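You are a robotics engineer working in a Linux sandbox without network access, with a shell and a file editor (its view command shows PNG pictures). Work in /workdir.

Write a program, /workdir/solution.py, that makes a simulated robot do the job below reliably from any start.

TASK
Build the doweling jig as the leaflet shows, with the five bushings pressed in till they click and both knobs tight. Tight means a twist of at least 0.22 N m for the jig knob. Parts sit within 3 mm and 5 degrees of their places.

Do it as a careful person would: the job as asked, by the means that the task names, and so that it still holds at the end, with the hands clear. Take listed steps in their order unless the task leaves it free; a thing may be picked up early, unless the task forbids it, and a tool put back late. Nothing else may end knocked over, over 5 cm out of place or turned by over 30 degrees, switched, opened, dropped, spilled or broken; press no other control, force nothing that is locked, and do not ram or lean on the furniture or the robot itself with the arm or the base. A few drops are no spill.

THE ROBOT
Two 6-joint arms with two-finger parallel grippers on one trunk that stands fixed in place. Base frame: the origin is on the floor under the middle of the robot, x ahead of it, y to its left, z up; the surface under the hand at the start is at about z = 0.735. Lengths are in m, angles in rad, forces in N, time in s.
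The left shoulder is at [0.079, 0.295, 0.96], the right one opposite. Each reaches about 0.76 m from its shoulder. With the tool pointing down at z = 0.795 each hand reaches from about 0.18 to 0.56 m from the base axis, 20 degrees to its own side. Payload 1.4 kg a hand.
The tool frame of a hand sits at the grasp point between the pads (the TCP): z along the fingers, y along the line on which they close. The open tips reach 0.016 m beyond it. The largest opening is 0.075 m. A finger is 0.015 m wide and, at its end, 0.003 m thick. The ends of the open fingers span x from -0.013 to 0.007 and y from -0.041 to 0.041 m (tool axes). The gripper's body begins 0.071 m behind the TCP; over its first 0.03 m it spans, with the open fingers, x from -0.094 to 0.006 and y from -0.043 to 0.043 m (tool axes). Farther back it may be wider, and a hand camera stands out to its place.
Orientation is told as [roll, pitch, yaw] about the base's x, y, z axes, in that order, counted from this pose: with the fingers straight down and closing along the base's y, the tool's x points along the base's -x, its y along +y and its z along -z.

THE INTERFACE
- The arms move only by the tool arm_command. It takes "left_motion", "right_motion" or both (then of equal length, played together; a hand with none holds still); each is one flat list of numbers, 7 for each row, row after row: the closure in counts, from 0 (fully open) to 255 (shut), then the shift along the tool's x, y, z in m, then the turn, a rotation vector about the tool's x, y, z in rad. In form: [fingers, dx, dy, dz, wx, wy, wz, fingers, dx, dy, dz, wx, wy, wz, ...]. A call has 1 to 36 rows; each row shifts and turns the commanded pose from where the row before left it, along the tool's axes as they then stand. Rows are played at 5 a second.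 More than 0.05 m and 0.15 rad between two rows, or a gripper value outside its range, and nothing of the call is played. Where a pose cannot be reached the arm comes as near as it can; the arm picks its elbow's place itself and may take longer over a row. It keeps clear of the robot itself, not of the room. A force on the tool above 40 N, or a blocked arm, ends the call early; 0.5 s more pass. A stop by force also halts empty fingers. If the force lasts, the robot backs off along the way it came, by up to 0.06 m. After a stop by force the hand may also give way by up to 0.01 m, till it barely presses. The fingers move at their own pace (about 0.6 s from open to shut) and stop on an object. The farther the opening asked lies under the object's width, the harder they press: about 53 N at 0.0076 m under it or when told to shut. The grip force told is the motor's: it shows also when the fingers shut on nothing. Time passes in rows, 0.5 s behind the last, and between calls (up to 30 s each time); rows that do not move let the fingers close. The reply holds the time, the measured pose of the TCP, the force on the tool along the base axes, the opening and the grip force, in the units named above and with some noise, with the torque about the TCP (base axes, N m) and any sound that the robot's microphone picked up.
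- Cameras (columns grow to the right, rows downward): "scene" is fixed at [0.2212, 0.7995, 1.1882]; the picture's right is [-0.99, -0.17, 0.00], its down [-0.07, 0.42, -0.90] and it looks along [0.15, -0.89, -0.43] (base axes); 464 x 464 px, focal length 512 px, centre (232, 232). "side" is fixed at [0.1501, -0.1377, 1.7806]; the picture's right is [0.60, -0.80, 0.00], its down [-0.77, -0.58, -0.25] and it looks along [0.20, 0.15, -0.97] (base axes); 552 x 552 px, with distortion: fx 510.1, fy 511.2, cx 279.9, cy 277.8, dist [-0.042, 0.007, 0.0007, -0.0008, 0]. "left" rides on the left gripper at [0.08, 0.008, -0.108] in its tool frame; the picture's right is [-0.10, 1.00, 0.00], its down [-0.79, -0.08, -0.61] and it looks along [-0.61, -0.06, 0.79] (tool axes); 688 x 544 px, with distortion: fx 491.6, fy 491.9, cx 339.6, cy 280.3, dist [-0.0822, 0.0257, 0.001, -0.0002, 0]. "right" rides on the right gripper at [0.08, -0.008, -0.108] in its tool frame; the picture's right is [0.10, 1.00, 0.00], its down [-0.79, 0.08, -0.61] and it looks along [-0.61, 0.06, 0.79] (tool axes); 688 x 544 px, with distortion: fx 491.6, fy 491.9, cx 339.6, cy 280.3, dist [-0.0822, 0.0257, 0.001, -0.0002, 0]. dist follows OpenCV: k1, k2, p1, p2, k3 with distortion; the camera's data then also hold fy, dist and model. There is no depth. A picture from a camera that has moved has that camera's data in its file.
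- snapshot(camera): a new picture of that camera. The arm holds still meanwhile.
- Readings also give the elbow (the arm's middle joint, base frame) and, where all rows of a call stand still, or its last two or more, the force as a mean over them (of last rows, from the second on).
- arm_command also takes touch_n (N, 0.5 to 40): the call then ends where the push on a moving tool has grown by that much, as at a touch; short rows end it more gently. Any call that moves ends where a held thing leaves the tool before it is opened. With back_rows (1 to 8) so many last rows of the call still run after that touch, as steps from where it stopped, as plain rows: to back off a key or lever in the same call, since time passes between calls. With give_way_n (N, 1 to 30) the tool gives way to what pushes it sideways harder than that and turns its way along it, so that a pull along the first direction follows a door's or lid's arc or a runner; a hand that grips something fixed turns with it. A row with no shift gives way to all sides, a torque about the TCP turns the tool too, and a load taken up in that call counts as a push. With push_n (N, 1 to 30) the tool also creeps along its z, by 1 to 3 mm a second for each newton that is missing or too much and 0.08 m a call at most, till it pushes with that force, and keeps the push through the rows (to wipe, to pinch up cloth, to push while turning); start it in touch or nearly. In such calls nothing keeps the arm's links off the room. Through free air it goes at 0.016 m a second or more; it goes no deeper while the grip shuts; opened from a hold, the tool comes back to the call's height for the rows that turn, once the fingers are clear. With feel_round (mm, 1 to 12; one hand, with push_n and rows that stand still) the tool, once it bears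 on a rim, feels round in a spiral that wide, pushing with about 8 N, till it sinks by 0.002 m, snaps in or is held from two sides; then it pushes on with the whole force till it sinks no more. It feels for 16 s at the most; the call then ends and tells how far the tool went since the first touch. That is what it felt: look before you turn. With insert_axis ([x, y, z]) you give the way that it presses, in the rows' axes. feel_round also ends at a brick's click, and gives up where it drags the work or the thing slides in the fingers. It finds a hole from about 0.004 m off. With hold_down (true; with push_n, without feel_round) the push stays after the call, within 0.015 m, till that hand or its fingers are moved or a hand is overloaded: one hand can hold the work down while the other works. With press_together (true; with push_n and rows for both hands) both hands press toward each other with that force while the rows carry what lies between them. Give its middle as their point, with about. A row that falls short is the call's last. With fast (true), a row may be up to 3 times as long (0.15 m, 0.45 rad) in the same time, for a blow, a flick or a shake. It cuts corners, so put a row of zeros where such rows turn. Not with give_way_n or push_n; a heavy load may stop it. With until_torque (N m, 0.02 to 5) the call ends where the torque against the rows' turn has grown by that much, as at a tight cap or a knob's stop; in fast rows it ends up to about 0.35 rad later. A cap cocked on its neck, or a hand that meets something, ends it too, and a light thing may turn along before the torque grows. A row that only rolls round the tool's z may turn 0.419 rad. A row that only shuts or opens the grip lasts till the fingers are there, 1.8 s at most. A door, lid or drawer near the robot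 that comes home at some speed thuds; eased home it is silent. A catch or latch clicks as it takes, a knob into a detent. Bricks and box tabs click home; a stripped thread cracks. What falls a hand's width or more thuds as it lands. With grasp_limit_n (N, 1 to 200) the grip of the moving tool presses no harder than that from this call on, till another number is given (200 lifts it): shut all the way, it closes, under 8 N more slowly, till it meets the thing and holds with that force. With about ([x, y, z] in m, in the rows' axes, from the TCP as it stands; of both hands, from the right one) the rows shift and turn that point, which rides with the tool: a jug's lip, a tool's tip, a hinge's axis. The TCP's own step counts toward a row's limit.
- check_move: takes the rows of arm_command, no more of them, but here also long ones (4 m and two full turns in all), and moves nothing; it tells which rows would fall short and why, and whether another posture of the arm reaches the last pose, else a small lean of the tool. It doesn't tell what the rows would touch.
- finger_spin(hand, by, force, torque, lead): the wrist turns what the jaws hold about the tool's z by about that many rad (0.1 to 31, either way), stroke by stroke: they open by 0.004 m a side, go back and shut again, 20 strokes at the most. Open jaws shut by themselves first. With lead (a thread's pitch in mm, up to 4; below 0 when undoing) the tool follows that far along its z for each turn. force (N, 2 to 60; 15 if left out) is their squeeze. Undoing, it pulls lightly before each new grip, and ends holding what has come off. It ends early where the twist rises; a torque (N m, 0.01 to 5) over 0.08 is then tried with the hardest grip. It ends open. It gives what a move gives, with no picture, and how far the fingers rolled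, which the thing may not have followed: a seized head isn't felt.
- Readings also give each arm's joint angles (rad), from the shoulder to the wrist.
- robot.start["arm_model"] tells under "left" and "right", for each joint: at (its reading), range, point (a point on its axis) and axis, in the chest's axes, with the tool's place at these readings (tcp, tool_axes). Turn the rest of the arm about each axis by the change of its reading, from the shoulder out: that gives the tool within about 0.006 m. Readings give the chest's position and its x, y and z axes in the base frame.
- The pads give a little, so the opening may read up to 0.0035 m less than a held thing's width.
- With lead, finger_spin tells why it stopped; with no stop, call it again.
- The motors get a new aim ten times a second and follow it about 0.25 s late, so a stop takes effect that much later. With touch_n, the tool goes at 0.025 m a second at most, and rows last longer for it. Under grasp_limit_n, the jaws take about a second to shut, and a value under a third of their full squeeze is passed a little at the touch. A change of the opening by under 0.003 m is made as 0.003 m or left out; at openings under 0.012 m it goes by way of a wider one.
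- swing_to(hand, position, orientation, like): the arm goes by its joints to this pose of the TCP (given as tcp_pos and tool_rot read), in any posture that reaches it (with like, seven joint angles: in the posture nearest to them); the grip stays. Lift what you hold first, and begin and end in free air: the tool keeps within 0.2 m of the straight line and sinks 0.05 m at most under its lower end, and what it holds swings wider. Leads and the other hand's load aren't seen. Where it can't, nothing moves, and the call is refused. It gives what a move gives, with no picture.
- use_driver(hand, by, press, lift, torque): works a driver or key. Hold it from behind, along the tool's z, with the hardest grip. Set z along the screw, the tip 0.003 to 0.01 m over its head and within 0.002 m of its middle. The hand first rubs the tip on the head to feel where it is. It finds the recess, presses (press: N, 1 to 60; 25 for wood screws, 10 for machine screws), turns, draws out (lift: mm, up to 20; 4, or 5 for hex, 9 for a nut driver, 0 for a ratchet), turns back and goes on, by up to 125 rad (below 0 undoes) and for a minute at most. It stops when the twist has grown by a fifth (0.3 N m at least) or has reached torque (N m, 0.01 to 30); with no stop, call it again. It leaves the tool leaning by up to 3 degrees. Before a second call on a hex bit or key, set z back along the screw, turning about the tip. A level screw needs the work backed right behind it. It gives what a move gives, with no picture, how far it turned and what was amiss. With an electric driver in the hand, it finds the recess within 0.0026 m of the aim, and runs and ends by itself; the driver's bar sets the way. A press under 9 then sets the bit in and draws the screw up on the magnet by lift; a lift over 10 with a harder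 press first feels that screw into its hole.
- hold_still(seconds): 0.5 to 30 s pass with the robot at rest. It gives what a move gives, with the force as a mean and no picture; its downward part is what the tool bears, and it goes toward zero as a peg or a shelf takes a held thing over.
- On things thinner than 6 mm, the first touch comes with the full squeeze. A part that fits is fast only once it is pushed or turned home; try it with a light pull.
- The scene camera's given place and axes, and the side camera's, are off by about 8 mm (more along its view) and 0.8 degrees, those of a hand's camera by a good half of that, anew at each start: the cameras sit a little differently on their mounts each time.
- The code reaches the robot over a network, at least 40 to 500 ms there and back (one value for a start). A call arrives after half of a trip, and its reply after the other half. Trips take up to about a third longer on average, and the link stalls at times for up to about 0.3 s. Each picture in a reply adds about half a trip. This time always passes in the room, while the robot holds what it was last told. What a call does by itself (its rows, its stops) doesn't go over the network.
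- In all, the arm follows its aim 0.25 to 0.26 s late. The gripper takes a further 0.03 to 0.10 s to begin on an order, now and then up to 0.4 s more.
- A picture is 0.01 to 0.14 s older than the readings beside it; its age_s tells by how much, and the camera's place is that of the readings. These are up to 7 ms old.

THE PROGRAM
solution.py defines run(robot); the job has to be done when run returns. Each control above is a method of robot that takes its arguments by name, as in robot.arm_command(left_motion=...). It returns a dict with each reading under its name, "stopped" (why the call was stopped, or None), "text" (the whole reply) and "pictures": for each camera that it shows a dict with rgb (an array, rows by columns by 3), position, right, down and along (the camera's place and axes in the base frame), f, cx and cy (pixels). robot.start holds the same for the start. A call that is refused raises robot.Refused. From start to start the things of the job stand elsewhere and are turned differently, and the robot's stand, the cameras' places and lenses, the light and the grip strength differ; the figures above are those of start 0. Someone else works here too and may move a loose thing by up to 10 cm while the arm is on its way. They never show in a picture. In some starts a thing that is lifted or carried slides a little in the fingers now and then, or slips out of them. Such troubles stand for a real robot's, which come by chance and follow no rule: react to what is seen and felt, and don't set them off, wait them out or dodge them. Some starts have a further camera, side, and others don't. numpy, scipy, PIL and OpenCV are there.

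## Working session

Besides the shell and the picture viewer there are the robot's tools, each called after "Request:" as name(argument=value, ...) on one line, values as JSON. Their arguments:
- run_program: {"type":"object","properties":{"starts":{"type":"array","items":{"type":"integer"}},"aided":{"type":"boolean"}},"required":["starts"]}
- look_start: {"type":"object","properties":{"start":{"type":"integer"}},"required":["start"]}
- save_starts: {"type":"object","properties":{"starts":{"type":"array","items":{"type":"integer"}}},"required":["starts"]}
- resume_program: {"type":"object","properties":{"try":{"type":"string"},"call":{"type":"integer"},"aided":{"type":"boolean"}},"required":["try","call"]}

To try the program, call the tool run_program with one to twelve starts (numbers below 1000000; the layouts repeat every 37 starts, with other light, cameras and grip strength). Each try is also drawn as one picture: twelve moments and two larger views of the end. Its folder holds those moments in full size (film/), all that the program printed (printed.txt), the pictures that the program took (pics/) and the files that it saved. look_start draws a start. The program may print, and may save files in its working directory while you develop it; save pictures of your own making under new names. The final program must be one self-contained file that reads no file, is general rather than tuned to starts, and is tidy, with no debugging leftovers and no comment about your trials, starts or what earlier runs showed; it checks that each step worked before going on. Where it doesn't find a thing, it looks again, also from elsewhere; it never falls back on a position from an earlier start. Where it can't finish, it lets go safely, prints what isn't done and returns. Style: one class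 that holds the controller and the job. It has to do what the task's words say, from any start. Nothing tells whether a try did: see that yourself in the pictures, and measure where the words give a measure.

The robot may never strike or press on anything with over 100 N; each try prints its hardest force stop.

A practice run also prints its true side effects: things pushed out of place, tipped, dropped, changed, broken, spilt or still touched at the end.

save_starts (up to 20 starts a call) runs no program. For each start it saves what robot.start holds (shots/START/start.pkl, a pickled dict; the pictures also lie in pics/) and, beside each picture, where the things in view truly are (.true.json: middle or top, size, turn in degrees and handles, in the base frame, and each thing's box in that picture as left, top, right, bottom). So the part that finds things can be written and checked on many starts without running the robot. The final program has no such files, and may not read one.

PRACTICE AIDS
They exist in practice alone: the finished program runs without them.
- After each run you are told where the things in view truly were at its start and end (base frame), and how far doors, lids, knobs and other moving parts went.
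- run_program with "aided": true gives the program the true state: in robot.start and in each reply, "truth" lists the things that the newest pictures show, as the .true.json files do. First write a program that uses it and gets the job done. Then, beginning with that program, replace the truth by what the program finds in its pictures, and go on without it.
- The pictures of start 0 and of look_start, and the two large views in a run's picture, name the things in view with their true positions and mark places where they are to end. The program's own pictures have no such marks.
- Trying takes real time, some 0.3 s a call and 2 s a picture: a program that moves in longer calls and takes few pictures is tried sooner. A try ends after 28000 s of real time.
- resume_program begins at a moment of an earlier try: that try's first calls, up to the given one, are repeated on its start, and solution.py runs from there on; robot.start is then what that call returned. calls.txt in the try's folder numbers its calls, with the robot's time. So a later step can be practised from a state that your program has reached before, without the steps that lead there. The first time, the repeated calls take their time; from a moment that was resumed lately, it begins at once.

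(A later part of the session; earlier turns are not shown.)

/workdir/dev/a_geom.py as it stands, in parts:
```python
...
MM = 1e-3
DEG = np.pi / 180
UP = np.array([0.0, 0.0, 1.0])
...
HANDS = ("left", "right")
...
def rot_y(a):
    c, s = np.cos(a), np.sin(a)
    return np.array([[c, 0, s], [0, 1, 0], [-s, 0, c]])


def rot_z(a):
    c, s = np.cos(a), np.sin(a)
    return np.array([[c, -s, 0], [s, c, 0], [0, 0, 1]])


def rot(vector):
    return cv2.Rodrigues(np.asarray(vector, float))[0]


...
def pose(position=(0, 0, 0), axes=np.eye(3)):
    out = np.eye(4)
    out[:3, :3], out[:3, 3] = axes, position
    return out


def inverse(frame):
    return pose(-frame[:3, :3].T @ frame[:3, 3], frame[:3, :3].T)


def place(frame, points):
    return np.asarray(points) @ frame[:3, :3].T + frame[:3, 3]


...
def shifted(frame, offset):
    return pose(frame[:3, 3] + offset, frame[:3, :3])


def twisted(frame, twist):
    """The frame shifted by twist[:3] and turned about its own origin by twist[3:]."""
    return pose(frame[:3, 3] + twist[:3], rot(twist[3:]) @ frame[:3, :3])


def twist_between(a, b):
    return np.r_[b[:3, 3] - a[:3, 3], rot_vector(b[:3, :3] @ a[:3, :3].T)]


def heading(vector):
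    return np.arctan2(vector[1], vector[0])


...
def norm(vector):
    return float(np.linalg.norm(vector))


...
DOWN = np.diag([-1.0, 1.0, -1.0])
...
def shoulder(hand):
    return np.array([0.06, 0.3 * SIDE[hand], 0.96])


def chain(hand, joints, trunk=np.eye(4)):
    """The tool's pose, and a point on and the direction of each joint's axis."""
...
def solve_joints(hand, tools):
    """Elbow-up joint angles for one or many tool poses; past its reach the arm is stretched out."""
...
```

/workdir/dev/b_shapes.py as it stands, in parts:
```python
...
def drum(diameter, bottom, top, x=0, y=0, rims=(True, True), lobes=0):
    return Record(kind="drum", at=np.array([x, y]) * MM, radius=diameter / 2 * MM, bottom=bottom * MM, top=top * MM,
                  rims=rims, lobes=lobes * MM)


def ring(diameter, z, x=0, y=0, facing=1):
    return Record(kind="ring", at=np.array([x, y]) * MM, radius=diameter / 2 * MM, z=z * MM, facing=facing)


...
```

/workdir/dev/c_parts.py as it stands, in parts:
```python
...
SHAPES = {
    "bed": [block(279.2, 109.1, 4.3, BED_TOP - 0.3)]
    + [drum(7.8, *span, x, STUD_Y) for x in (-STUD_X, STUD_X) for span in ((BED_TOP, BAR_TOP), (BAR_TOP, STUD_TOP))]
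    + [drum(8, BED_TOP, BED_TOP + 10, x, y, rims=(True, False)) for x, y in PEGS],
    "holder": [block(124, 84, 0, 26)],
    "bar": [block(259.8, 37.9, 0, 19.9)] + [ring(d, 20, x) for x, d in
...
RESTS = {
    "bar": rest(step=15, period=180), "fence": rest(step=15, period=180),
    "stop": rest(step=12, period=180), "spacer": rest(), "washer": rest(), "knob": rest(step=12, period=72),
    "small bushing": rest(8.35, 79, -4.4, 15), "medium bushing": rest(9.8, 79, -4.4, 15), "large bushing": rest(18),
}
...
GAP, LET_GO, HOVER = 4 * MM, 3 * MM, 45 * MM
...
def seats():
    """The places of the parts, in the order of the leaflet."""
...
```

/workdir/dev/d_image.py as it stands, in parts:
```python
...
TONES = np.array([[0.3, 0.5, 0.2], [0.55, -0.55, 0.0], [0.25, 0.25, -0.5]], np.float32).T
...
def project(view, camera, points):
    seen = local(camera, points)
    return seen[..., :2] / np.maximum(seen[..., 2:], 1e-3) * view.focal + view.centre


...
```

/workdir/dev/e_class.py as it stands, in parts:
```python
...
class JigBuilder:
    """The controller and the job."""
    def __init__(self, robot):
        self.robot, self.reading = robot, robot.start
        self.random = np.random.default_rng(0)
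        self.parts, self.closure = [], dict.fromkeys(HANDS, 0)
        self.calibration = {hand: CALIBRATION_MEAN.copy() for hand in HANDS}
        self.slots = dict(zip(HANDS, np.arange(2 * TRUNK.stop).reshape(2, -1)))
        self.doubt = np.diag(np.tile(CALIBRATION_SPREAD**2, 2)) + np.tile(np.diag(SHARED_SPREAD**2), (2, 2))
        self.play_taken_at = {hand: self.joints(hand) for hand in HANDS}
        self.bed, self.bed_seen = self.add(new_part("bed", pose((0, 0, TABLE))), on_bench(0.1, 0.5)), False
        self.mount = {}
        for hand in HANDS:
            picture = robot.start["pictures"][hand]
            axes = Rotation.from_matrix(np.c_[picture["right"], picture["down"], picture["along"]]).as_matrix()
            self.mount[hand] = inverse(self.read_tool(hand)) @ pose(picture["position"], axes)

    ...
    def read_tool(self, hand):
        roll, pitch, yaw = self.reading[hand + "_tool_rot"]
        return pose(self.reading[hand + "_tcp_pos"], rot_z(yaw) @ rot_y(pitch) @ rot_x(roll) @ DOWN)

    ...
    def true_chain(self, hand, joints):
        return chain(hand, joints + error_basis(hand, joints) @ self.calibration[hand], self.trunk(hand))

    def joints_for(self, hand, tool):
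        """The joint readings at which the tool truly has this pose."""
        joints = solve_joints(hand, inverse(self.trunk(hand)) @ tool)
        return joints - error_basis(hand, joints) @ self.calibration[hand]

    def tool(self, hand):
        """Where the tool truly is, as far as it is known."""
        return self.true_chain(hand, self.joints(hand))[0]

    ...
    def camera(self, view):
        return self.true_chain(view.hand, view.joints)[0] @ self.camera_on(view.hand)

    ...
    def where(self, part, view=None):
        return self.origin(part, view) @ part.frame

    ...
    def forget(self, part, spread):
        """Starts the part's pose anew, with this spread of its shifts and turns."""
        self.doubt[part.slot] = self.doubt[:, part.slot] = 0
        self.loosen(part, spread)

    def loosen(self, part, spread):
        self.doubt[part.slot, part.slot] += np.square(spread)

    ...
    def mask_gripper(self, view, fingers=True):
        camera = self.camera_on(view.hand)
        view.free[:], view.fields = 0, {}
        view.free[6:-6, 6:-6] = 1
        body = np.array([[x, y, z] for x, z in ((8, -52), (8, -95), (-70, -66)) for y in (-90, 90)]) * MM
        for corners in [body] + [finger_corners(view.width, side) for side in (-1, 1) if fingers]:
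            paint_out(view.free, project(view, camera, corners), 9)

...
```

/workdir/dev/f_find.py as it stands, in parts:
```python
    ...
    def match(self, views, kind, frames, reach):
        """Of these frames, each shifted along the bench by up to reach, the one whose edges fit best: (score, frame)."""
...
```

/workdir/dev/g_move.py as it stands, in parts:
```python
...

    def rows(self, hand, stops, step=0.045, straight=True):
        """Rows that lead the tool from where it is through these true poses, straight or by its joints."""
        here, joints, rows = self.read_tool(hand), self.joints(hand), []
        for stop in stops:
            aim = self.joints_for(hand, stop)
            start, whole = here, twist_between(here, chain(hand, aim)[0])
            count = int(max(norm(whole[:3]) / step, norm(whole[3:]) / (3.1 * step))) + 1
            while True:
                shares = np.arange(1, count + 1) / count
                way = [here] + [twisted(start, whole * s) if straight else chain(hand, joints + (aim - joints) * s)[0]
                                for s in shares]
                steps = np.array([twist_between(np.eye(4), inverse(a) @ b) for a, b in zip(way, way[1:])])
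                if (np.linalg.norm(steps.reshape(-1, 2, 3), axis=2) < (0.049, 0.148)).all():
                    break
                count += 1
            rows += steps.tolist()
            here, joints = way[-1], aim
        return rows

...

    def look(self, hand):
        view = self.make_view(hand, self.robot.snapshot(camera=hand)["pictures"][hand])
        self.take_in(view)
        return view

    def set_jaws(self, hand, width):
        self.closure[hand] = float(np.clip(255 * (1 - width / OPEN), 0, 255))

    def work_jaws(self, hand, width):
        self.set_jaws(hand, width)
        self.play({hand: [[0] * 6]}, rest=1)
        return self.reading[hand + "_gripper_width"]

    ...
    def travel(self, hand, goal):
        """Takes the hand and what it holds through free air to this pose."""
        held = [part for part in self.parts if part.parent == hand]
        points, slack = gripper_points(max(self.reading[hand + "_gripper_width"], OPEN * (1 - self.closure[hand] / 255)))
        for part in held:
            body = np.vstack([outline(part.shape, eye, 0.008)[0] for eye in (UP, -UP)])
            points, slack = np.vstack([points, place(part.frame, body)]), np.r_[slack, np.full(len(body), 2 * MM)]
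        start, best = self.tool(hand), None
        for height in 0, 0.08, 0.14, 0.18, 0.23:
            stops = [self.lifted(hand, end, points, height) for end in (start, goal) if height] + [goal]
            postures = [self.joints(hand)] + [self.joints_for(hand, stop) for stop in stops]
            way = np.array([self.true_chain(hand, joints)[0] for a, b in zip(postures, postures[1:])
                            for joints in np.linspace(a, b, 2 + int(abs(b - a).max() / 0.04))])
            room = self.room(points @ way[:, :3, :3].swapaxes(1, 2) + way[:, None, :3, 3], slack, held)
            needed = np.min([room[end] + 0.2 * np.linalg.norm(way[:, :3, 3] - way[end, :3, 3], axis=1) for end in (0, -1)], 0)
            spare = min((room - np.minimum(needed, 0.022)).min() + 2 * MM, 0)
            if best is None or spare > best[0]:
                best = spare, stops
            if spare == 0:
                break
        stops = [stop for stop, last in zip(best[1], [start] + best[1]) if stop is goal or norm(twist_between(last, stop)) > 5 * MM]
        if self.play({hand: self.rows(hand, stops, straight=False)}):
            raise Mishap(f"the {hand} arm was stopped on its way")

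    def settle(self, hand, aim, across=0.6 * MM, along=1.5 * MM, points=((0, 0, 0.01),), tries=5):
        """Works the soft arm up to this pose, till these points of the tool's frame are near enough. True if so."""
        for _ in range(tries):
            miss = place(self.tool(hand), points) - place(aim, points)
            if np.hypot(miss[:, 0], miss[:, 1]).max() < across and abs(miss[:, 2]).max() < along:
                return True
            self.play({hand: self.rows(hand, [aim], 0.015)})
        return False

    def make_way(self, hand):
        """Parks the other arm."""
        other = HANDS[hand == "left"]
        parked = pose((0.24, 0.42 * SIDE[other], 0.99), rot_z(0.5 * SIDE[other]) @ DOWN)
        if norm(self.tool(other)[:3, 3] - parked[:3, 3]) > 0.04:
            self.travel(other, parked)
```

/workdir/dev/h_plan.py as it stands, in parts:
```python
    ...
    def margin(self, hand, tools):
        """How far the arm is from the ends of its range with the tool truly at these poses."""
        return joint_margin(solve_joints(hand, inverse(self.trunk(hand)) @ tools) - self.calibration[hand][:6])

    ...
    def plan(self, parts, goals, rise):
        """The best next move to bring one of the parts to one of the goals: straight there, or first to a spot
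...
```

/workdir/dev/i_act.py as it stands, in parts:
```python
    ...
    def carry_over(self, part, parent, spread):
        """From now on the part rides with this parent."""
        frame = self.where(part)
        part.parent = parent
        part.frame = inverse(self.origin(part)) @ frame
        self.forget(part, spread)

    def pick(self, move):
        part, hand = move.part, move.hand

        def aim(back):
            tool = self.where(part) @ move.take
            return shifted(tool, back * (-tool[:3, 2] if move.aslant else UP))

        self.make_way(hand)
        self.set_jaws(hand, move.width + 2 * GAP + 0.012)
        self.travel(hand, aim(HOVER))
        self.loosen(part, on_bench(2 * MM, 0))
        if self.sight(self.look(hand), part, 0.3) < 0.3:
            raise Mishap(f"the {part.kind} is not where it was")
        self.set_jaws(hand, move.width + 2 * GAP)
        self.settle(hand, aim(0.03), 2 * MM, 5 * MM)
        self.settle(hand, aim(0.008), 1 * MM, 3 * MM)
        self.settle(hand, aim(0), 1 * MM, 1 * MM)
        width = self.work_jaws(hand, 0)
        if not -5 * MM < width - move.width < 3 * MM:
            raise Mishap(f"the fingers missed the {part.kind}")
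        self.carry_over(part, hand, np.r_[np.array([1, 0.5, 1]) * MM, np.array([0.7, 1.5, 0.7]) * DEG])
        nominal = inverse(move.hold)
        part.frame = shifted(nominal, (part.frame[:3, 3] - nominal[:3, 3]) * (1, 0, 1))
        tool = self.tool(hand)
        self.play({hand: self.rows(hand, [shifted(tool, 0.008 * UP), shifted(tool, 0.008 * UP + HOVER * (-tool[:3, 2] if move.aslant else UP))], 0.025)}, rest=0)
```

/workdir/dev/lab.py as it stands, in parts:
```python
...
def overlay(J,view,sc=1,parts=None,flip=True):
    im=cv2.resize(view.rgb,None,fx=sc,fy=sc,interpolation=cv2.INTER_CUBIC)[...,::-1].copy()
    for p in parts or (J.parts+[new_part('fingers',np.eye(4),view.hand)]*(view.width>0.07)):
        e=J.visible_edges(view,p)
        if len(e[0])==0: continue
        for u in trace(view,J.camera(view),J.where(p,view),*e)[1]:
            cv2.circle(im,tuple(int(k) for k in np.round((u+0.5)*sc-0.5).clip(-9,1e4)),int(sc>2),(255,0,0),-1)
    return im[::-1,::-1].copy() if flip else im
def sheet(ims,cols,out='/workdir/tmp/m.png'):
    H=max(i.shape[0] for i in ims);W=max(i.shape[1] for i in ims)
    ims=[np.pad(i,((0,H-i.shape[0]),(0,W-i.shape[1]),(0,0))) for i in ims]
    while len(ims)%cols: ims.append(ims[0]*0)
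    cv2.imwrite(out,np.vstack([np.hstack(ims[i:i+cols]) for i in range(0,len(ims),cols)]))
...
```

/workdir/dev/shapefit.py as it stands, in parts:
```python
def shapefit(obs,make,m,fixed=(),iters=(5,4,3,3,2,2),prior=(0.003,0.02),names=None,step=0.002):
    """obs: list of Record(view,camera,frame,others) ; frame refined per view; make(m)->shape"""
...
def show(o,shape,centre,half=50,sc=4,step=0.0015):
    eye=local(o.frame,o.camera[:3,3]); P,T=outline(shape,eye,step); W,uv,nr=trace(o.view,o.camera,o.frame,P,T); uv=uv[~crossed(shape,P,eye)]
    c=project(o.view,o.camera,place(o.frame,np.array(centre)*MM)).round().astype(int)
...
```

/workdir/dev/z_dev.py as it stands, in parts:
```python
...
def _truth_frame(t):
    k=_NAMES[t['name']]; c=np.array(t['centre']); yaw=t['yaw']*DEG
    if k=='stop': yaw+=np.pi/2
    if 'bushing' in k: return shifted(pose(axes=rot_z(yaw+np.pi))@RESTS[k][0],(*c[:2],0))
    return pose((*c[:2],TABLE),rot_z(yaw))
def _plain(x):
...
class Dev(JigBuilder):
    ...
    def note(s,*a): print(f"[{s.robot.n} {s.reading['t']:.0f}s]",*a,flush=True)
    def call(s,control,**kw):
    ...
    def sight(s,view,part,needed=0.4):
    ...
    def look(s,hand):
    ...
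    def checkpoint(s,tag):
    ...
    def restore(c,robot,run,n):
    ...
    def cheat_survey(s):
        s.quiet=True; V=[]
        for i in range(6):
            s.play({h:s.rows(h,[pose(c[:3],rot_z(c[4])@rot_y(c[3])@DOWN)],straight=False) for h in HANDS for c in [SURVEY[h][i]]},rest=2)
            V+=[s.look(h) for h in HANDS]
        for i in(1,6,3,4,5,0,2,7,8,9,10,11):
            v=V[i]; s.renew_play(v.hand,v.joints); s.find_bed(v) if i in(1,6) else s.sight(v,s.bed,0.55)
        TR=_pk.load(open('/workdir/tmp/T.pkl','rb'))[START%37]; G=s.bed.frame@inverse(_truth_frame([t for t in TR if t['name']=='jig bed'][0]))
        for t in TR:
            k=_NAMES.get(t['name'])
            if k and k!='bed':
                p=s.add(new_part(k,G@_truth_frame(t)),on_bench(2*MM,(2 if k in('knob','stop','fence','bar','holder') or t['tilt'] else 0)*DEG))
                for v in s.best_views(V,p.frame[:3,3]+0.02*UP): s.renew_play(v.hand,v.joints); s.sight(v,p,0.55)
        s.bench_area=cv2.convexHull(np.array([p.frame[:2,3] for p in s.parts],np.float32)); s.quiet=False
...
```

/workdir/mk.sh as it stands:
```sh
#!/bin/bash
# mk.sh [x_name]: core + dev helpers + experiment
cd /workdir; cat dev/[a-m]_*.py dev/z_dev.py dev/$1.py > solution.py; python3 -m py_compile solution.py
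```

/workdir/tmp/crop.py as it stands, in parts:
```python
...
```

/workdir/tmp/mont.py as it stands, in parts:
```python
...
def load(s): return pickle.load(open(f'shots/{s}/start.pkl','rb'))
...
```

```bash
cd /workdir && python3 - <<'E'
s=open('dev/g_move.py').read()
a=s.index("    def rows(self"); b=s.index("    def look(self")
s=s[:a]+'''    def as_read(self, hand, tool):
        """What the tool reads when it truly has this pose."""
        return chain(hand, self.joints_for(hand, tool))[0]

    def rows(self, hand, aims, step=0.045, straight=True):
        """Rows that lead the hand's command through these poses, straight or by its joints."""
        here, rows = self.command[hand], []
        for aim in aims:
            start, whole, joints = here, twist_between(here, aim), solve_joints(hand, np.array([here, aim]))
            count = int(max(norm(whole[:3]) / step, norm(whole[3:]) / (3.1 * step))) + 1
            while True:
                way = [start] + [twisted(start, whole * share) if straight else chain(hand, (1 - share, share) @ joints)[0]
                                 for share in np.arange(1, count) / count] + [aim]
                steps = np.array([twist_between(np.eye(4), inverse(a) @ b) for a, b in zip(way, way[1:])])
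                if (np.linalg.norm(steps.reshape(-1, 2, 3), axis=2) < (0.049, 0.148)).all():
                    break
                count, straight = count + 1, straight or count > 80
            here, rows = aim, rows + steps.tolist()
        return rows

    def play(self, rows, rest=1, **options):
        """Plays rows ({hand: rows}) and a few still ones behind them. Returns why it stopped early, or None."""
        count = max(map(len, rows.values())) + rest
        for first in range(0, count, 36):
            batch = {hand: np.array((own + [[0.0] * 6] * count)[:count][first:first + 36]) for hand, own in rows.items()}
            motions = {hand + "_motion": np.insert(own, 0, self.closure[hand], 1).ravel().tolist() for hand, own in batch.items()}
            stopped = self.call("arm_command", **motions, **options)
            for hand, own in batch.items():
                for row in own:
                    self.command[hand] = self.command[hand] @ pose(row[:3], rot(row[3:]))
                if stopped or f"{hand} hand out of reach" in self.reading["text"]:
                    self.command[hand] = self.read_tool(hand)
            if stopped:
                return stopped

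    def steer(self, hand, aims, step=0.015, rest=1, **options):
        """Moves the command on by as much as the tool has to go to pass through these true poses."""
        here = self.read_tool(hand)
        aims = [twisted(self.command[hand], twist_between(here, self.as_read(hand, aim))) for aim in aims]
        return self.play({hand: self.rows(hand, aims, step)}, rest, **options)

    def lead(self, hand):
        """How far the command lies beyond the tool; the soft arm pushes in proportion."""
        return self.command[hand][:3, 3] - self.read_tool(hand)[:3, 3]

    def relax(self, hand):
        """Takes the command back to where the tool is."""
        self.play({hand: self.rows(hand, [self.read_tool(hand)], 0.02)})

'''+s[b:]
s=s.replace("self.play({hand: [[0] * 6]}, rest=1)","self.play({hand: []}, rest=2)")
s=s.replace("if self.play({hand: self.rows(hand, stops, straight=False)}):","if self.play({hand: self.rows(hand, [self.as_read(hand, stop) for stop in stops], straight=False)}):")
s=s.replace("self.play({hand: self.rows(hand, [aim], 0.015)})","self.steer(hand, [aim])")
open('dev/g_move.py','w').write(s)
s=open('dev/e_class.py').read()
s=s.replace("        self.parts, self.closure = [], dict.fromkeys(HANDS, 0)\n","        self.parts, self.closure = [], dict.fromkeys(HANDS, 0)\n        self.command = {hand: self.read_tool(hand) for hand in HANDS}\n")
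open('dev/e_class.py','w').write(s)
s=open('dev/i_act.py').read()
a=s.index("        self.play({hand: self.rows(hand, [shifted(tool, 0.008")
s=s[:a]+"        self.steer(hand, [shifted(tool, 0.008 * UP + back * (-tool[:3, 2] if move.aslant else UP)) for back in (0, HOVER)], 0.025, rest=0)\n"
open('dev/i_act.py','w').write(s)
s=open('dev/z_dev.py').read()
s=s.replace("s.rows(h,[pose(c[:3],rot_z(c[4])@rot_y(c[3])@DOWN)],straight=False)","s.rows(h,[pose(c[:3],rot_z(c[4])@rot_y(c[3])@DOWN)],straight=False)")
s=s.replace("        return s\n    def cheat","        if not hasattr(s,'command'): s.command={h:s.read_tool(h) for h in HANDS}\n        return s\n    def cheat")
open('dev/z_dev.py','w').write(s)
E
cat > dev/x_try.py <<'E'
STIFF=np.array([80,80,80,10,10,10.])
def insert(J,move,S):
    part,hand=move.part,move.hand; bar=J.seats[4].part; bush='bushing' in part.kind
    if bush: S.frames[:,:2,3]=place(bar.frame,(S.frames[0,0,3]*np.sign(bar.frame[0,0]),0,0))[:2]
    def aim(h): return shifted(J.bed.frame@S.frames[move.goal],h*UP)@inverse(part.frame)
    tip=np.array([0,0,-0.018*bush])
    def miss(): return place(inverse(J.bed.frame)@J.where(part),tip)-place(S.frames[move.goal],tip)
    def off():
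        e=twist_between(S.frames[move.goal],inverse(J.bed.frame)@J.where(part)); return miss()/MM,e[3:]/DEG,J.reading[hand+'_force'],'lead',J.lead(hand)/MM
    J.travel(hand,aim(S.entry+0.022)); J.settle(hand,aim(S.entry+0.010),3*MM,4*MM)
    v=J.look(hand); J.sight(v,J.bed); J.sight(v,bar); J.sight(v,part,0.3)
    ok=J.settle(hand,aim(S.entry+0.002),0.6*MM,1.5*MM,place(part.frame,[tip])); J.note('  settled',ok,*off())
    v=J.look(hand); J.sight(v,bar); J.sight(v,part,0.3)
    end=0.006 if bush else 0.0015
    for k in range(14):
        m=miss()
        if m[2]<end: break
        step=np.clip(0.008+J.lead(hand)[2],-0.002,0.003 if m[2]>S.entry-0.005 else 0.006)
        J.steer(hand,[aim(m[2]-step)]); J.note(f'  down {step/MM:.1f}',*off())
    J.relax(hand); J.note('  relaxed',*off())
    v=J.look(hand); J.sight(v,part,0.3)
    J.carry_over(part,J.bed,np.r_[0.5,0.5,3,0,0,0]*MM); part.frame=shifted(S.frames[move.goal],UP*0.003*bush)
    J.work_jaws(hand,move.width+2*LET_GO)
    J.steer(hand,[shifted(J.tool(hand),UP*0.03)])
    v=J.look(hand); J.sight(v,J.bed); J.sight(v,part,0.3); J.note('  placed',*off()); S.part=part
def press(J,hand,S,lean,force,width,yaw0=0):
    part=S.part; top=place(J.where(part),(0,0,0.009))
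    yaw=heading(top-shoulder(hand))+yaw0; R=rot_z(yaw)@rot_y(lean*DEG)@DOWN
    tips=np.array([[7,0,16],[-5.35,0,16]])*MM; w=np.exp(-(tips@R[2])/MM); tip=w@tips/w.sum()
    T=pose(top-R@tip,R); J.note('margin',J.margin(hand,T),'tip',tip/MM)
    J.set_jaws(hand,width); J.travel(hand,shifted(T,0.03*UP)); J.sight(J.look(hand),J.bed); J.settle(hand,shifted(T,0.004*UP),1*MM,2*MM,[tip])
    def off():
        q=J.joints(hand); Tq,P,D=chain(hand,q); tau=np.c_[np.cross(D,Tq[:3,3]-P),D]@np.r_[J.reading[hand+'_force'],J.reading[hand+'_torque']]
        return (place(J.tool(hand),tip)-top)/MM,J.reading[hand+'_force'],'e',(solve_joints(hand,J.command[hand])-q)/DEG,'tau',tau
    J.steer(hand,[shifted(T,-0.004*UP)]); J.note('  touch',*off())
    q0=J.joints(hand)
    for f in force:
        Tq,P,D=J.true_chain(hand,q0); tau=np.cross(D,place(Tq,tip)-P)@(-f*UP)
        J.play({hand:J.rows(hand,[chain(hand,q0+tau/STIFF)[0]],0.01)},rest=3); J.note('  pressed',f,*off())
        if norm(off()[0][:2])>6: break
    J.play({hand:J.rows(hand,[chain(hand,q0)[0],shifted(chain(hand,q0)[0],UP*0.03)],0.02)}); J.note('  back',*off())
    J.work_jaws(hand,0.04)
    v=J.look(hand); J.sight(v,J.bed); J.loosen(part,(0,0,0.002,0,0,0)); J.sight(v,part,0.3); J.note('  now',part.frame[:3,3]/MM)
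def run(robot):
    J=Dev.restore(robot,'010_start14',155); bar=J.seats[4].part
    bar.frame=J.seats[4].frames[int(bar.frame[0,0]<0)].copy(); J.forget(bar,np.r_[0.4*MM,0.4*MM,0.1*MM,0.05*DEG,0.02*DEG,0.2*DEG])
    for S,lean,w,y in zip((J.seats[7],J.seats[6],J.seats[5]),(0,-20,0),(0,0,0.009),(0,0,0.8)):
        J.checkpoint(S.kind); goals=J.bed.frame@S.frames; goals[:,2,3]+=0.006
        move=J.plan([p for p in J.parts if p.kind==S.kind and p.parent is None],goals,S.entry+0.006)
        J.note('plan',S.kind,move.hand,round(move.cost,1),'stage',move.stage is not None,'lean',np.arccos(-move.hold[2,2])/DEG)
        if move.stage is not None: break
        J.pick(move); J.note('  width',J.reading[move.hand+'_gripper_width'],J.reading[move.hand+'_grasp_force'])
        insert(J,move,S); J.make_way('right'); press(J,'right',S,lean,(5,10,15,20,25,30,34),w,y)
    J.checkpoint('end')
E
./mk.sh x_try
```

```text
(no output)
```

Request:
resume_program(try="010_start14", call=155)

```text
start 14: the program ran to its end; ended at 374 s after 147 calls; force stops 0; side effects: none; picture: runs/013_start14/film.png
truly, at the start (base frame, m): jig bed middle [0.432, -0.14, 0.79], turned -97.0 degrees; jig fence middle [0.541, -0.19, 0.751], turned -101.0 degrees; jig stop middle [0.515, -0.325, 0.749], turned 111.0 degrees; guide bar middle [0.312, -0.127, 0.745], turned -98.0 degrees; turned spacer middle [0.293, 0.1, 0.755], turned -123.0 degrees; thick jig washer middle [0.254, -0.371, 0.739], turned -139.0 degrees; turned spacer middle [0.243, -0.005, 0.755], turned -150.0 degrees; thick jig washer middle [0.279, -0.307, 0.739], turned 39.0 degrees; small drill bushing middle [0.307, 0.035, 0.743], turned 173.0 degrees; medium drill bushing middle [0.611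, 0.075, 0.744], turned -76.0 degrees; large drill bushing middle [0.359, 0.065, 0.748], turned -27.0 degrees; medium drill bushing middle [0.322, 0.199, 0.744], turned 60.0 degrees; small drill bushing middle [0.536, 0.174, 0.743], turned -151.0 degrees; jig knob middle [0.238, -0.211, 0.748], turned 2.0 degrees; jig knob middle [0.342, -0.401, 0.748], turned -25.0 degrees; bushing holder middle [0.511, 0.089, 0.748], turned -88.0 degrees
truly, at the end (base frame, m): jig bed middle [0.432, -0.14, 0.79], turned -97.0 degrees; jig fence middle [0.459, -0.143, 0.783], turned -97.0 degrees; jig stop middle [0.425, -0.069, 0.781], turned 83.0 degrees; guide bar middle [0.424, -0.139, 0.817], turned -97.0 degrees; thick jig washer middle [0.254, -0.371, 0.739], turned -139.0 degrees; turned spacer middle [0.411, -0.249, 0.787], turned -106.0 degrees; thick jig washer middle [0.279, -0.307, 0.739], turned 39.0 degrees; small drill bushing middle [0.424, -0.078, 0.833], turned 70.0 degrees; medium drill bushing middle [0.611, 0.075, 0.744], turned -76.0 degrees; large drill bushing middle [0.424, -0.139, 0.824], turned 97.0 degrees; medium drill bushing middle [0.428, -0.107, 0.824], turned 126.0 degrees; small drill bushing middle [0.536, 0.174, 0.743], turned -151.0 degrees; jig knob middle [0.238, -0.211, 0.748], turned 2.0 degrees; jig knob middle [0.342, -0.401, 0.748], turned -25.0 degrees; bushing holder middle [0.511, 0.089, 0.748], turned -88.0 degrees; raised panel middle [0.366, 0.36, 0.746], turned -93.0 degrees
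1]
[277 340s]   down -0.0 [-0.25 -0.16 16.07] [0.22 0.3  0.13] [-1.6, 0.3, 1.1] lead [ 0.38  5.07 -8.04]
[278 341s]   down -0.0 [-0.46  0.01 16.07] [-0.01  0.46  0.06] [-1.9, 0.1, 0.3] lead [ 0.33  4.88 -8.11]
[279 342s]   down -0.1 [-0.46  0.22 16.12] [0.04 0.23 0.02] [-0.4, -0.1, 2.1] lead [ 0.08  4.6  -8.11]
[280 343s]   down -0.1 [-0.4  -0.09 15.89] [-0.13 -0.03 -0.01] [-4.2, 2.4, 1.0] lead [ 0.03  4.22 -7.77]
[281 344s]   relaxed [ 0.19 -0.32 16.6 ] [-0.09 -0.14 -0.18] [0.1, 0.2, 0.0] lead [ 0.3  0.5 -0.7]
[282 344s]   sight small bushing 0.38 in tool [ 0.18  0.14 -0.39] [-0.12 -0.03  0.19]
[285 347s]   sight bed 0.72 in tool [-0.98  0.81 -1.24] [ 0.18 -0.34 -0.26]
[285 347s]   sight small bushing 0.53 in tool [-5.88 -1.76 -4.23] [-0.01  0.    0.  ]
[285 347s]   placed [-0.17  0.15 10.38] [0. 0. 0.] [1.5, -1.3, -0.5] lead [ 0.12 -0.66  6.08]
[286 352s] margin 0.3042438127129551 tip [ 0.83  0.   16.  ]
[288 355s]   sight bed 0.90 in tool [-1.1  -0.71  0.42] [ 0.04 -0.18 -0.08]
[292 360s]   touch [ 1.44  0.45 -0.73] [3.2, 3.8, 0.8] e [ 0.41  0.58  0.56 -0.58  0.15 -0.18] tau [ 0.73 -0.75 -1.44 -1.08  0.14  0.13]
[293 361s]   pressed 5 [ 0.35  0.81 -6.05] [0.8, 0.0, 0.8] e [ 0.12  1.31 -0.07 -0.01  0.28 -0.09] tau [-0.18 -0.38 -0.33 -0.11 -0.1   0.04]
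[294 363s]   pressed 10 [ 0.34  1.39 -7.65] [-0.3, -0.3, 4.9] e [ 0.08  2.59  0.7  -0.75  1.09 -0.1 ] tau [-0.   -1.97 -0.92  0.28 -0.17  0.04]
[295 364s]   pressed 15 [ 0.43  0.93 -8.41] [0.1, 0.5, 9.3] e [ 0.21  4.11  1.27 -1.47  1.79 -0.16] tau [ 0.17 -3.88 -2.1   0.23 -0.24  0.02]
[296 366s]   pressed 20 [-0.39  1.59 -9.33] [1.8, 0.4, 16.9] e [ 0.08  5.48  2.02 -2.37  2.68 -0.08] tau [-0.27 -7.06 -4.    0.28 -0.63  0.09]
[297 367s]   pressed 25 [ -0.3    1.6  -10.02] [0.5, -0.5, 20.0] e [ 0.13  6.82  2.9  -3.32  3.45 -0.12] tau [-0.31 -8.17 -4.21  0.77 -0.68  0.04]
[298 369s]   pressed 30 [ -0.83   1.5  -11.11] [0.4, 0.3, 24.0] e [ 0.14  8.32  3.41 -4.04  4.22 -0.23] tau [-0.01 -9.8  -5.11  0.88 -0.72  0.01]
[299 370s]   pressed 34 [ -2.08   1.29 -12.6 ] [0.1, 0.1, 28.9] e [ 0.12  9.36  3.91 -4.83  4.8  -0.2 ] tau [  0.   -11.83  -6.1    1.1   -0.88   0.02]
[300 373s]   back [ 1.6  -0.77 29.16] [-0.7, -0.9, -0.5] e [ 0.16  0.28 -0.52  0.25 -0.   -0.22] tau [-0.17  0.24  0.34  0.21 -0.   -0.01]
[302 374s]   sight bed 0.87 in tool [-0.42  0.05 -0.3 ] [ 0.03 -0.03 -0.08]
[302 374s]   sight small bushing 0.25 in tool [0. 0. 0.] [0. 0. 0.]
[302 374s]   now [-61.52  -7.61 102.38]
[302 374s] == checkpoint end
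```

```bash
cd /workdir && cat runs/013_start14/printed.txt | sed 's/  */ /g; s/\[ /[/g' | grep -v "sight b" | cut -c1-170 | head -78; python3 tmp/crop.py 013_start14 344 272 105 2 3 $(ls runs/013_start14/view*.pkl | sed 's/.*view//; s/.pkl//' | tail -6)
```

```text
[155 186s] == checkpoint large bushing
[155 186s] plan large bushing right 0.0 stage False lean 0.0
[157 190s] sight large bushing 0.84 in tool [0.64 -1.6 1.34] [0.01 0.08 -0.03]
[163 197s] width 0.0214 50.7
[166 206s] sight large bushing 0.81 in tool [-0.52 -0.02 -0.22] [0.01 0.39 -0. ]
[171 211s] settled False [0.06 -0.14 18.99] [-0.2 0.21 -0.09] [-0.8, 0.1, -0.5] lead [1.97 0.8 0.84]
[172 211s] sight large bushing 0.82 in tool [0.01 0.03 -0.01] [-0.16 -0.02 0. ]
[173 212s] down 3.0 [-1.44 0.88 18.68] [0.26 0.08 0.14] [-3.5, -1.6, -0.2] lead [0.97 -0.31 -2.08]
[174 213s] down 3.0 [-1.08 2.48 18.61] [0.61 0.29 -0. ] [0.6, 0.2, -0.1] lead [-1.43 -0.81 -4.95]
[175 214s] down 3.0 [1.03 -0.97 14.54] [-0.03 0.13 -0.05] [-0.3, 0.2, -0.8] lead [-0.43 0.38 -3.8 ]
[176 215s] down 3.0 [0.9 -0.47 11.75] [-0.24 0.07 -0.06] [-1.5, -0.7, -0.1] lead [-0.01 1.51 -3.94]
[177 216s] down 4.1 [-0.49 -0.52 7.53] [-0.39 -0.08 -0.02] [0.2, -1.6, -0.4] lead [0.22 1.16 -3.74]
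[178 217s] down 4.3 [-0.36 -0.18 3.97] [-0.03 0.13 0.07] [-0.5, 0.2, 0.1] lead [0.26 1.05 -4.38]
[179 218s] relaxed [0.12 -0.43 4.15] [-0.01 0.02 -0.05] [0.9, -0.2, -0.7] lead [0.3 0.4 -0.2]
[180 218s] sight large bushing 0.87 in tool [0.04 0. -0.09] [0.02 0. -0. ]
[183 221s] sight large bushing 0.90 in tool [-1.35 -0.17 2.59] [0.03 0.08 -0. ]
[183 221s] placed [0.87 0.12 0.42] [-0. 0. -0.] [-0.2, -0.2, -0.2] lead [0.99 1.08 0.45]
[183 221s] margin 0.4059899617808982 tip [0.83 0. 16. ]
[187 228s] touch [-0.06 0.21 2.78] [0.9, -0.6, 5.8] e [0.13 1.18 1.05 -1.7 0.17 -0.21] tau [-0.34 -2.3 -1.36 0.09 -0.14 0.07]
[188 229s] pressed 5 [0.06 -0.28 2.89] [0.8, 1.2, 4.1] e [0.09 1.51 0.49 -1.13 0. 0.04] tau [0.29 -1.62 -1.12 -0.04 0.11 -0.04]
[189 230s] pressed 10 [0.18 -0.37 2.11] [-0.2, -1.1, 7.3] e [0.11 3.11 0.65 -1.84 0. 0.02] tau [-0.38 -2.7 -1.27 0.49 -0.17 0.05]
[190 232s] pressed 15 [0.08 -0.49 1.5 ] [-0.7, 0.3, 13.5] e [0.11 4.46 1.23 -3.01 0.06 0.04] tau [0.24 -5.09 -2.57 0.71 0.02 0.02]
[191 234s] pressed 20 [0.28 -0.61 0.69] [-0.1, 0.3, 17.1] e [0.11 5.68 1.98 -4.27 0.12 -0.07] tau [0.08 -6.5 -3.43 0.75 -0.04 -0.03]
[192 235s] ! arm_command None ['heard: snap']
[192 235s] pressed 25 [-0.06 -0.23 -0.82] [-1.0, -0.6, 22.0] e [0.07 6.61 3.02 -5.83 0.06 -0.08] tau [-0.09 -8.19 -3.98 1.33 -0.16 0.03]
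[193 237s] pressed 30 [-0.59 -1.05 -1.83] [0.3, 0.2, 27.0] e [0.14 7.79 3.75 -7.27 0.11 -0.02] tau [0.03 -10.24 -5.4 1.23 -0.19 0.06]
[194 238s] pressed 34 [-1.74 -1.28 -3.34] [0.2, -0.7, 28.9] e [0.1 8.75 4.14 -8.29 0.11 -0.09] tau [-0.31 -10.87 -5.59 1.46 -0.31 0.08]
[195 240s] back [-0.07 -0.54 32.32] [-0.5, -0.2, -0.8] e [0.07 0.12 -0.3 0.18 0.12 -0.07] tau [0.02 0.35 0.31 0.1 -0.02 0.01]
[197 242s] sight large bushing 0.84 in tool [-0.81 1.31 0.7 ] [0.02 -0.03 -0.02]
[197 242s] now [-0.05 -7.5 92.18]
[197 242s] == checkpoint medium bushing
[197 242s] plan medium bushing right 1.0 stage False lean 40.00000000000001
[199 246s] sight medium bushing 0.65 in tool [-3.76 -1.48 0.93] [0.12 -0.43 0.11]
[207 255s] width 0.0186 51.1
[210 261s] sight medium bushing 0.79 in tool [0.54 0.07 -0.17] [-0.28 2.67 -0.22]
[215 266s] settled False [-1.03 0.67 20.32] [-0.03 0.23 0.29] [0.3, 1.0, -1.0] lead [0.25 0.35 -0.1 ]
[216 266s] sight medium bushing 0.79 in tool [0.05 0.03 -0.01] [-0.1 0.21 -0.08]
[217 267s] down 3.0 [-0.31 1.06 19.45] [0.2 0.21 -0.07] [0.1, 1.3, -0.5] lead [-0.7 0.32 -2.73]
[218 268s] down 3.0 [-0.25 0.12 18.16] [0.12 0.29 -0.01] [0.1, 1.1, 0.3] lead [-0.75 0.3 -4.47]
[219 269s] down 3.0 [0.04 -0.25 15.87] [-0.01 -0.07 0.09] [-1.2, -0.7, 1.1] lead [-0.5 0.29 -5.19]
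[220 270s] down 2.8 [0.7 0.23 14.87] [0.01 -0.21 0.08] [-0.8, -0.9, 0.3] lead [-0.66 0.91 -7.03]
[221 271s] down 1.0 [-0.01 -0.15 11.88] [0.01 -0.21 0.07] [0.8, 2.1, -0.1] lead [-0.52 0.72 -5.02]
[222 272s] down 3.0 [0.26 0.35 10.19] [0.09 -0.05 -0.01] [-0.1, -0.4, -0.4] lead [-0.79 1. -6.33]
[223 273s] down 1.7 [-0.5 -0.24 8.88] [0.05 -0.01 0.17] [-0.5, -2.3, 1.2] lead [-0.56 0.48 -6.72]
[224 274s] down 1.3 [0.19 0.44 7.69] [0.09 -0.05 -0.01] [-0.6, 0.3, 1.1] lead [-0.94 0.67 -6.83]
[225 275s] down 1.2 [0.13 -0.05 5.8 ] [-0.04 0.14 -0.15] [-0.2, 1.8, 0.2] lead [-0.92 0.88 -6.12]
[226 276s] relaxed [0.22 -0.5 6. ] [-0.1 0.08 -0.17] [0.0, -0.1, 0.0] lead [0.4 0. -0.2]
[227 276s] sight medium bushing 0.76 in tool [-0.01 0.03 0.04] [-0.04 0.14 -0.03]
[230 279s] sight medium bushing 0.00 in tool [0. 0. 0.] [0. 0. 0.]
[230 279s] placed [0. -0. 3.] [0. -0. -0.] [-0.6, -0.5, -1.1] lead [0.26 0.59 -0.03]
[230 279s] margin 0.6082405803419704 tip [6.82 0. 16. ]
[236 288s] touch [1.16 0.17 -0.18] [-0.2, -0.4, 1.4] e [0.17 1.22 0.3 -0.82 -0.31 -0.14] tau [-0.12 -0.52 -0.26 0.04 -0.04 0. ]
[237 290s] pressed 5 [0.32 0.35 -0.18] [1.0, 0.5, 2.7] e [-0.06 1.46 0.94 1.02 -0.02 0.02] tau [0. -1.2 -1.12 -0.38 -0.01 0.01]
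[238 292s] pressed 10 [0.01 0.04 -1.28] [-0.7, 0.3, 7.5] e [-0.04 2.83 1.74 2.34 -0.04 0.01] tau [0.23 -2.95 -1.9 -0.2 0.1 -0.05]
[239 293s] pressed 15 [-0.77 -0.19 -1.99] [0.6, 1.4, 12.2] e [-0.1 4.4 2.31 3.8 0.04 -0.02] tau [0.42 -5. -3.74 -0.79 0.1 -0.01]
[240 295s] pressed 20 [-1.86 -0.81 -2.86] [0.9, 0.1, 16.6] e [-0.03 5.72 3.29 4.71 -0.12 -0.06] tau [-0.15 -6.69 -4.79 -0.85 -0.1 0.01]
[241 296s] ! arm_command None ['heard: snap']
[241 296s] pressed 25 [-3.21 -1.6 -4.95] [-0.1, 0.8, 21.6] e [-0. 6.75 4.46 5.43 -0.19 -0.18] tau [0.32 -8.57 -5.88 -0.84 0.02 0. ]
[242 298s] pressed 30 [-5.99 -2.49 -8.24] [1.1, 0.3, 26.3] e [-0.12 8.21 4.61 7.07 -0.08 -0.1 ] tau [-0.1 -10.51 -7.41 -1.24 -0.16 0.03]
[243 300s] back [2.29 -0.09 31.36] [0.9, 0.8, -1.0] e [0.14 0.31 -0.16 0.25 -0.06 -0.19] tau [0.1 0.3 -0.09 -0.26 -0. -0.02]
[245 301s] sight medium bushing 0.72 in tool [0.14 0.54 1.91] [-0. 0.01 0. ]
[245 301s] now [-33. -7.62 93.25]
[245 301s] == checkpoint small bushing
[245 301s] plan small bushing left 3.0 stage False lean 59.761662155846075
[248 308s] sight small bushing 0.34 in tool [3.46 -0.04 0.88] [-0.4 0.1 0.99]
[259 320s] width 0.0171 50.9
[262 326s] sight small bushing 0.25 in tool [0. 0. 0.] [0. 0. 0.]
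[265 329s] settled True [0.35 0.15 19.96] [0.16 -0.26 -0.21] [2.0, -0.4, -0.2] lead [-0.52 -1.13 0.7 ]
[266 329s] sight small bushing 0.63 in tool [0.92 0.16 0.83] [0.02 -0.76 0.05]
[267 331s] down 3.0 [1.02 -0.51 17.02] [-0.34 -0.35 0.09] [-0.9, -0.3, -0.6] lead [-0.07 -0.33 -1.07]
[268 332s] down 3.0 [0.89 -0.4 16.52] [-0.25 -0.32 0.01] [-1.3, 0.2, 1.0] lead [0.29 0.36 -3.54]
[269 332s] down 3.0 [0.99 -0.3 16.41] [-0.01 -0.35 -0.23] [-0.3, 0.6, 1.4] lead [0.66 1.14 -6.41]
[270 334s] down 1.6 [0.02 0.5 16.03] [-0.01 -0.35 -0.12] [-3.0, 0.6, 1.9] lead [0.12 1.04 -7.58]
[271 334s] down 0.4 [1.2 -0.38 16.01] [-0.01 -0.35 -0.23] [-0.7, -0.3, 2.0] lead [0.57 2.05 -7.96]
[272 335s] down 0.0 [1.31 -0.23 15.97] [0.01 -0.21 -0.14] [-0.2, -0.1, 1.5] lead [0.92 3.27 -7.98]
[273 336s] down 0.0 [0.89 0.03 16.07] [0.01 -0.21 -0.03] [0.8, -0.9, 2.3] lead [0.97 4.08 -8.12]
[274 337s] down -0.1 [0.08 0.53 16.07] [-0.03 -0.11 0.03] [-1.4, 0.0, 0.6] lead [0.42 4.2 -8.01]
[275 338s] down -0.0 [0.2 0.44 16.27] [-0.03 -0.11 -0.03] [1.0, -0.5, 2.0] lead [-0.03 4.42 -8.21]
```

View /workdir/tmp/m.png

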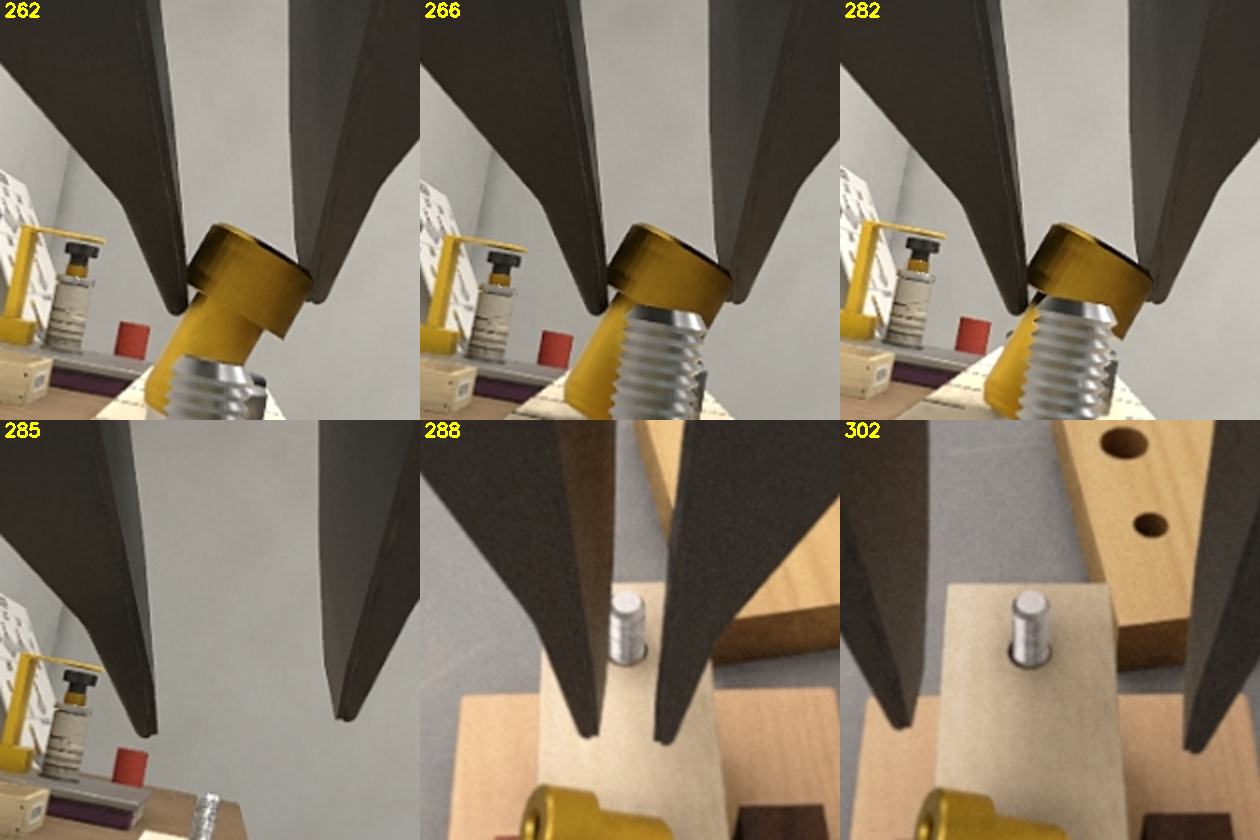

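```bash
cd /workdir
cat >> dev/lab.py <<'E'
def load_state(run,n):
    st,v=pickle.load(open(f'/workdir/runs/{run}/view{n:03d}.pkl','rb')); J=JigBuilder.__new__(JigBuilder); vars(J).update(pickle.loads(st))
    for p in J.parts: p.shape=SHAPES.get(p.kind,p.shape)
    view=Record(**v,fields={},free=np.ones(v['rgb'].shape[:2],np.uint8),tones=cv2.GaussianBlur(v['rgb'].astype(np.float32)@TONES,(0,0),0.8)); J.mask_gripper(view)
    return J,view
def crop(J,view,point,half=50,sc=4,parts=None):
    c=project(view,J.camera(view),point); im=overlay(J,view,sc,parts,False) if parts!=[] else cv2.resize(view.rgb[...,::-1].copy(),None,fx=sc,fy=sc,interpolation=cv2.INTER_CUBIC)
    return cv2.getRectSubPix(im,(2*half*sc,2*half*sc),tuple(float(k) for k in np.clip(c,0,(687,543))*sc))[::-1,::-1].copy()
E
cat > tmp/t21.py <<'E'
exec(open('/workdir/dev/lab.py').read())
ims=[]
for run,n,kind in [('013_start14',157,'large'),('013_start14',166,'large'),('013_start14',199,'medium'),('013_start14',210,'medium'),('012_start14',236,'medium'),('012_start14',247,'medium'),('013_start14',248,'small'),('013_start14',262,'small')]:
    J,v=load_state(run,n); t=J.tool(v.hand)[:3,3]
    p=min([p for p in J.parts if p.kind.startswith(kind)],key=lambda p:norm(J.where(p)[:3,3]-t))
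    ims.append(crop(J,v,J.where(p)[:3,3],52,3,[] if n!=248 else [p]))
sheet(ims,4)
E
python3 tmp/t21.py
```

```text
(no output)
```

View /workdir/tmp/m.png

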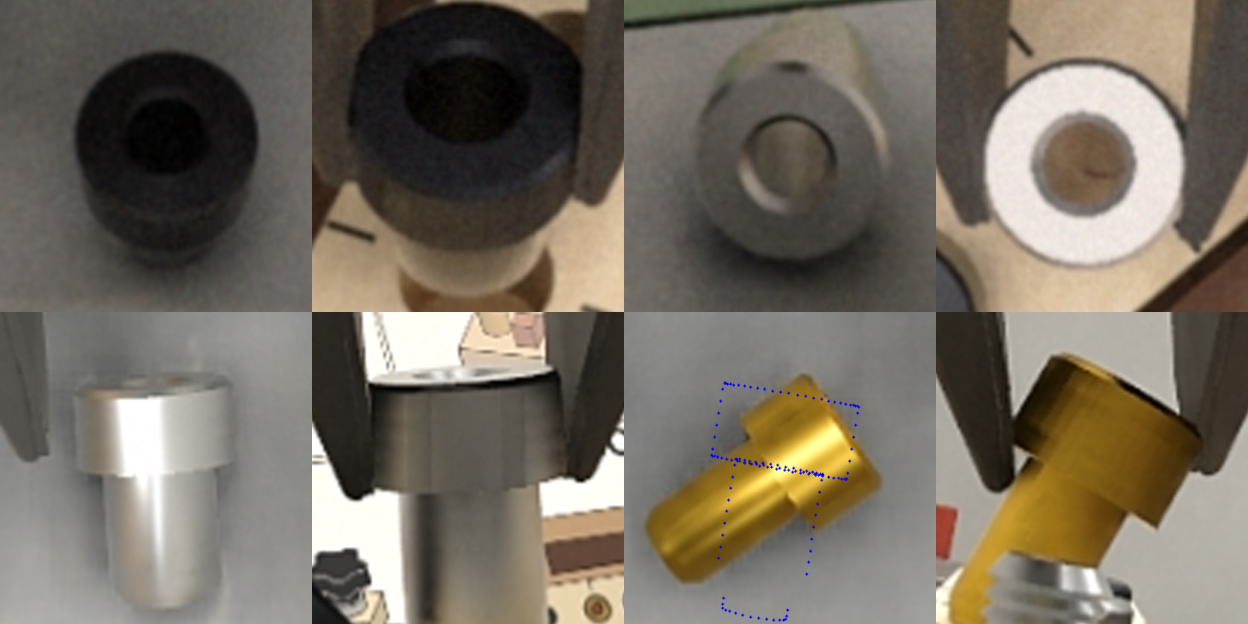

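```bash
cd /workdir && cat > tmp/t22.py <<'E'
exec(open('/workdir/dev/lab.py').read()); exec(open('/workdir/dev/shapefit.py').read())
def mk(m): head,top,shank,sh_end,tipd,tipz,bore,bz=m; return [drum(head,0,top),drum(shank,sh_end,0,rims=(False,True)),drum(tipd,tipz,sh_end,rims=(True,False)),ring(bore,bz)]
ims=[]
for kind,m0,L in [('large',[23,9.5,16.5,-14,15,-16,10,9.5],[('013',157),('013',166),('013',172),('012',174),('013',180),('013',197)]),('medium',[20,9.5,13.6,-14,11.6,-16,8,9.5],[('013',199),('013',210),('012',210),('012',236),('012',247),('012',253),('012',198)]),('small',[17,9.5,10.6,-14,8.6,-16,6,9.5],[('013',248),('013',262),('013',266)])]:
    obs=[]
    for run,n in L:
        J,v=load_state(run+'_start14',n); t=J.tool(v.hand)[:3,3]
        p=min([p for p in J.parts if p.kind.startswith(kind)],key=lambda p:norm(J.where(p)[:3,3]-t)); p.shape=SHAPES[p.kind]=mk(m0)
        if p.parent is None:
            J.parts.remove(p); c=place(p.frame,(0,0,-0.003)); sc,p.frame=J.match([v],p.kind,[shifted(f,c*(1,1,0)) for f in RESTS[p.kind]],0.006); J.parts.append(p); J.forget(p,np.r_[1,1,1,0,0,0]*MM+np.r_[0,0,0,2,2,8]*DEG)
        elif p.parent in HANDS:
            J.forget(p,np.r_[2,1,2,0,0,0]*MM+np.r_[0,0,0,20,10,20]*DEG)
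        sh=J.sight(v,p,0.3); print(kind,n,round(sh,2),end='; ')
        obs.append(Record(view=v,camera=J.camera(v),frame=J.where(p,v),others=[(q.shape,J.where(q)) for q in J.parts if q is not p]))
    print(); m=shapefit(obs,mk,m0,fixed=(3,),iters=(3,3,2,2,2),prior=(0.0005,0.02),names='head top shank shend tipd tipz bore bz',step=0.001)
    ims+=[show(o,mk(m),(0,0,-2),52,3) for o in obs[:4]]
sheet(ims,4)
E
python3 tmp/t22.py
```

```text
large 157 0.85; large 166 0.81; large 172 0.82; large 174 0.81; large 180 0.88; large 197 0.84; 
res 0.23 n=6 head=22.86(0.07) top=9.49(0.12) shank=17.01(0.28) shend=-14.00(0.00) tipd=15.20(0.27) tipz=-16.62(0.39) bore=10.40(1.41) bz=9.07(1.41)
medium 199 0.65; medium 210 0.71; medium 210 0.85; medium 236 0.62; medium 247 0.75; medium 253 0.79; medium 198 0.74; 
res 0.39 n=7 head=19.98(0.05) top=9.77(0.06) shank=13.68(0.09) shend=-14.00(0.00) tipd=11.35(0.23) tipz=-15.76(0.08) bore=7.96(0.07) bz=10.02(0.18)
small 248 0.55; small 262 0.47; small 266 0.65; 
res 0.61 n=3 head=16.81(0.18) top=9.47(0.08) shank=10.56(0.19) shend=-14.00(0.00) tipd=8.54(0.59) tipz=-15.98(0.14) bore=6.00(1.41) bz=9.50(1.41)
```

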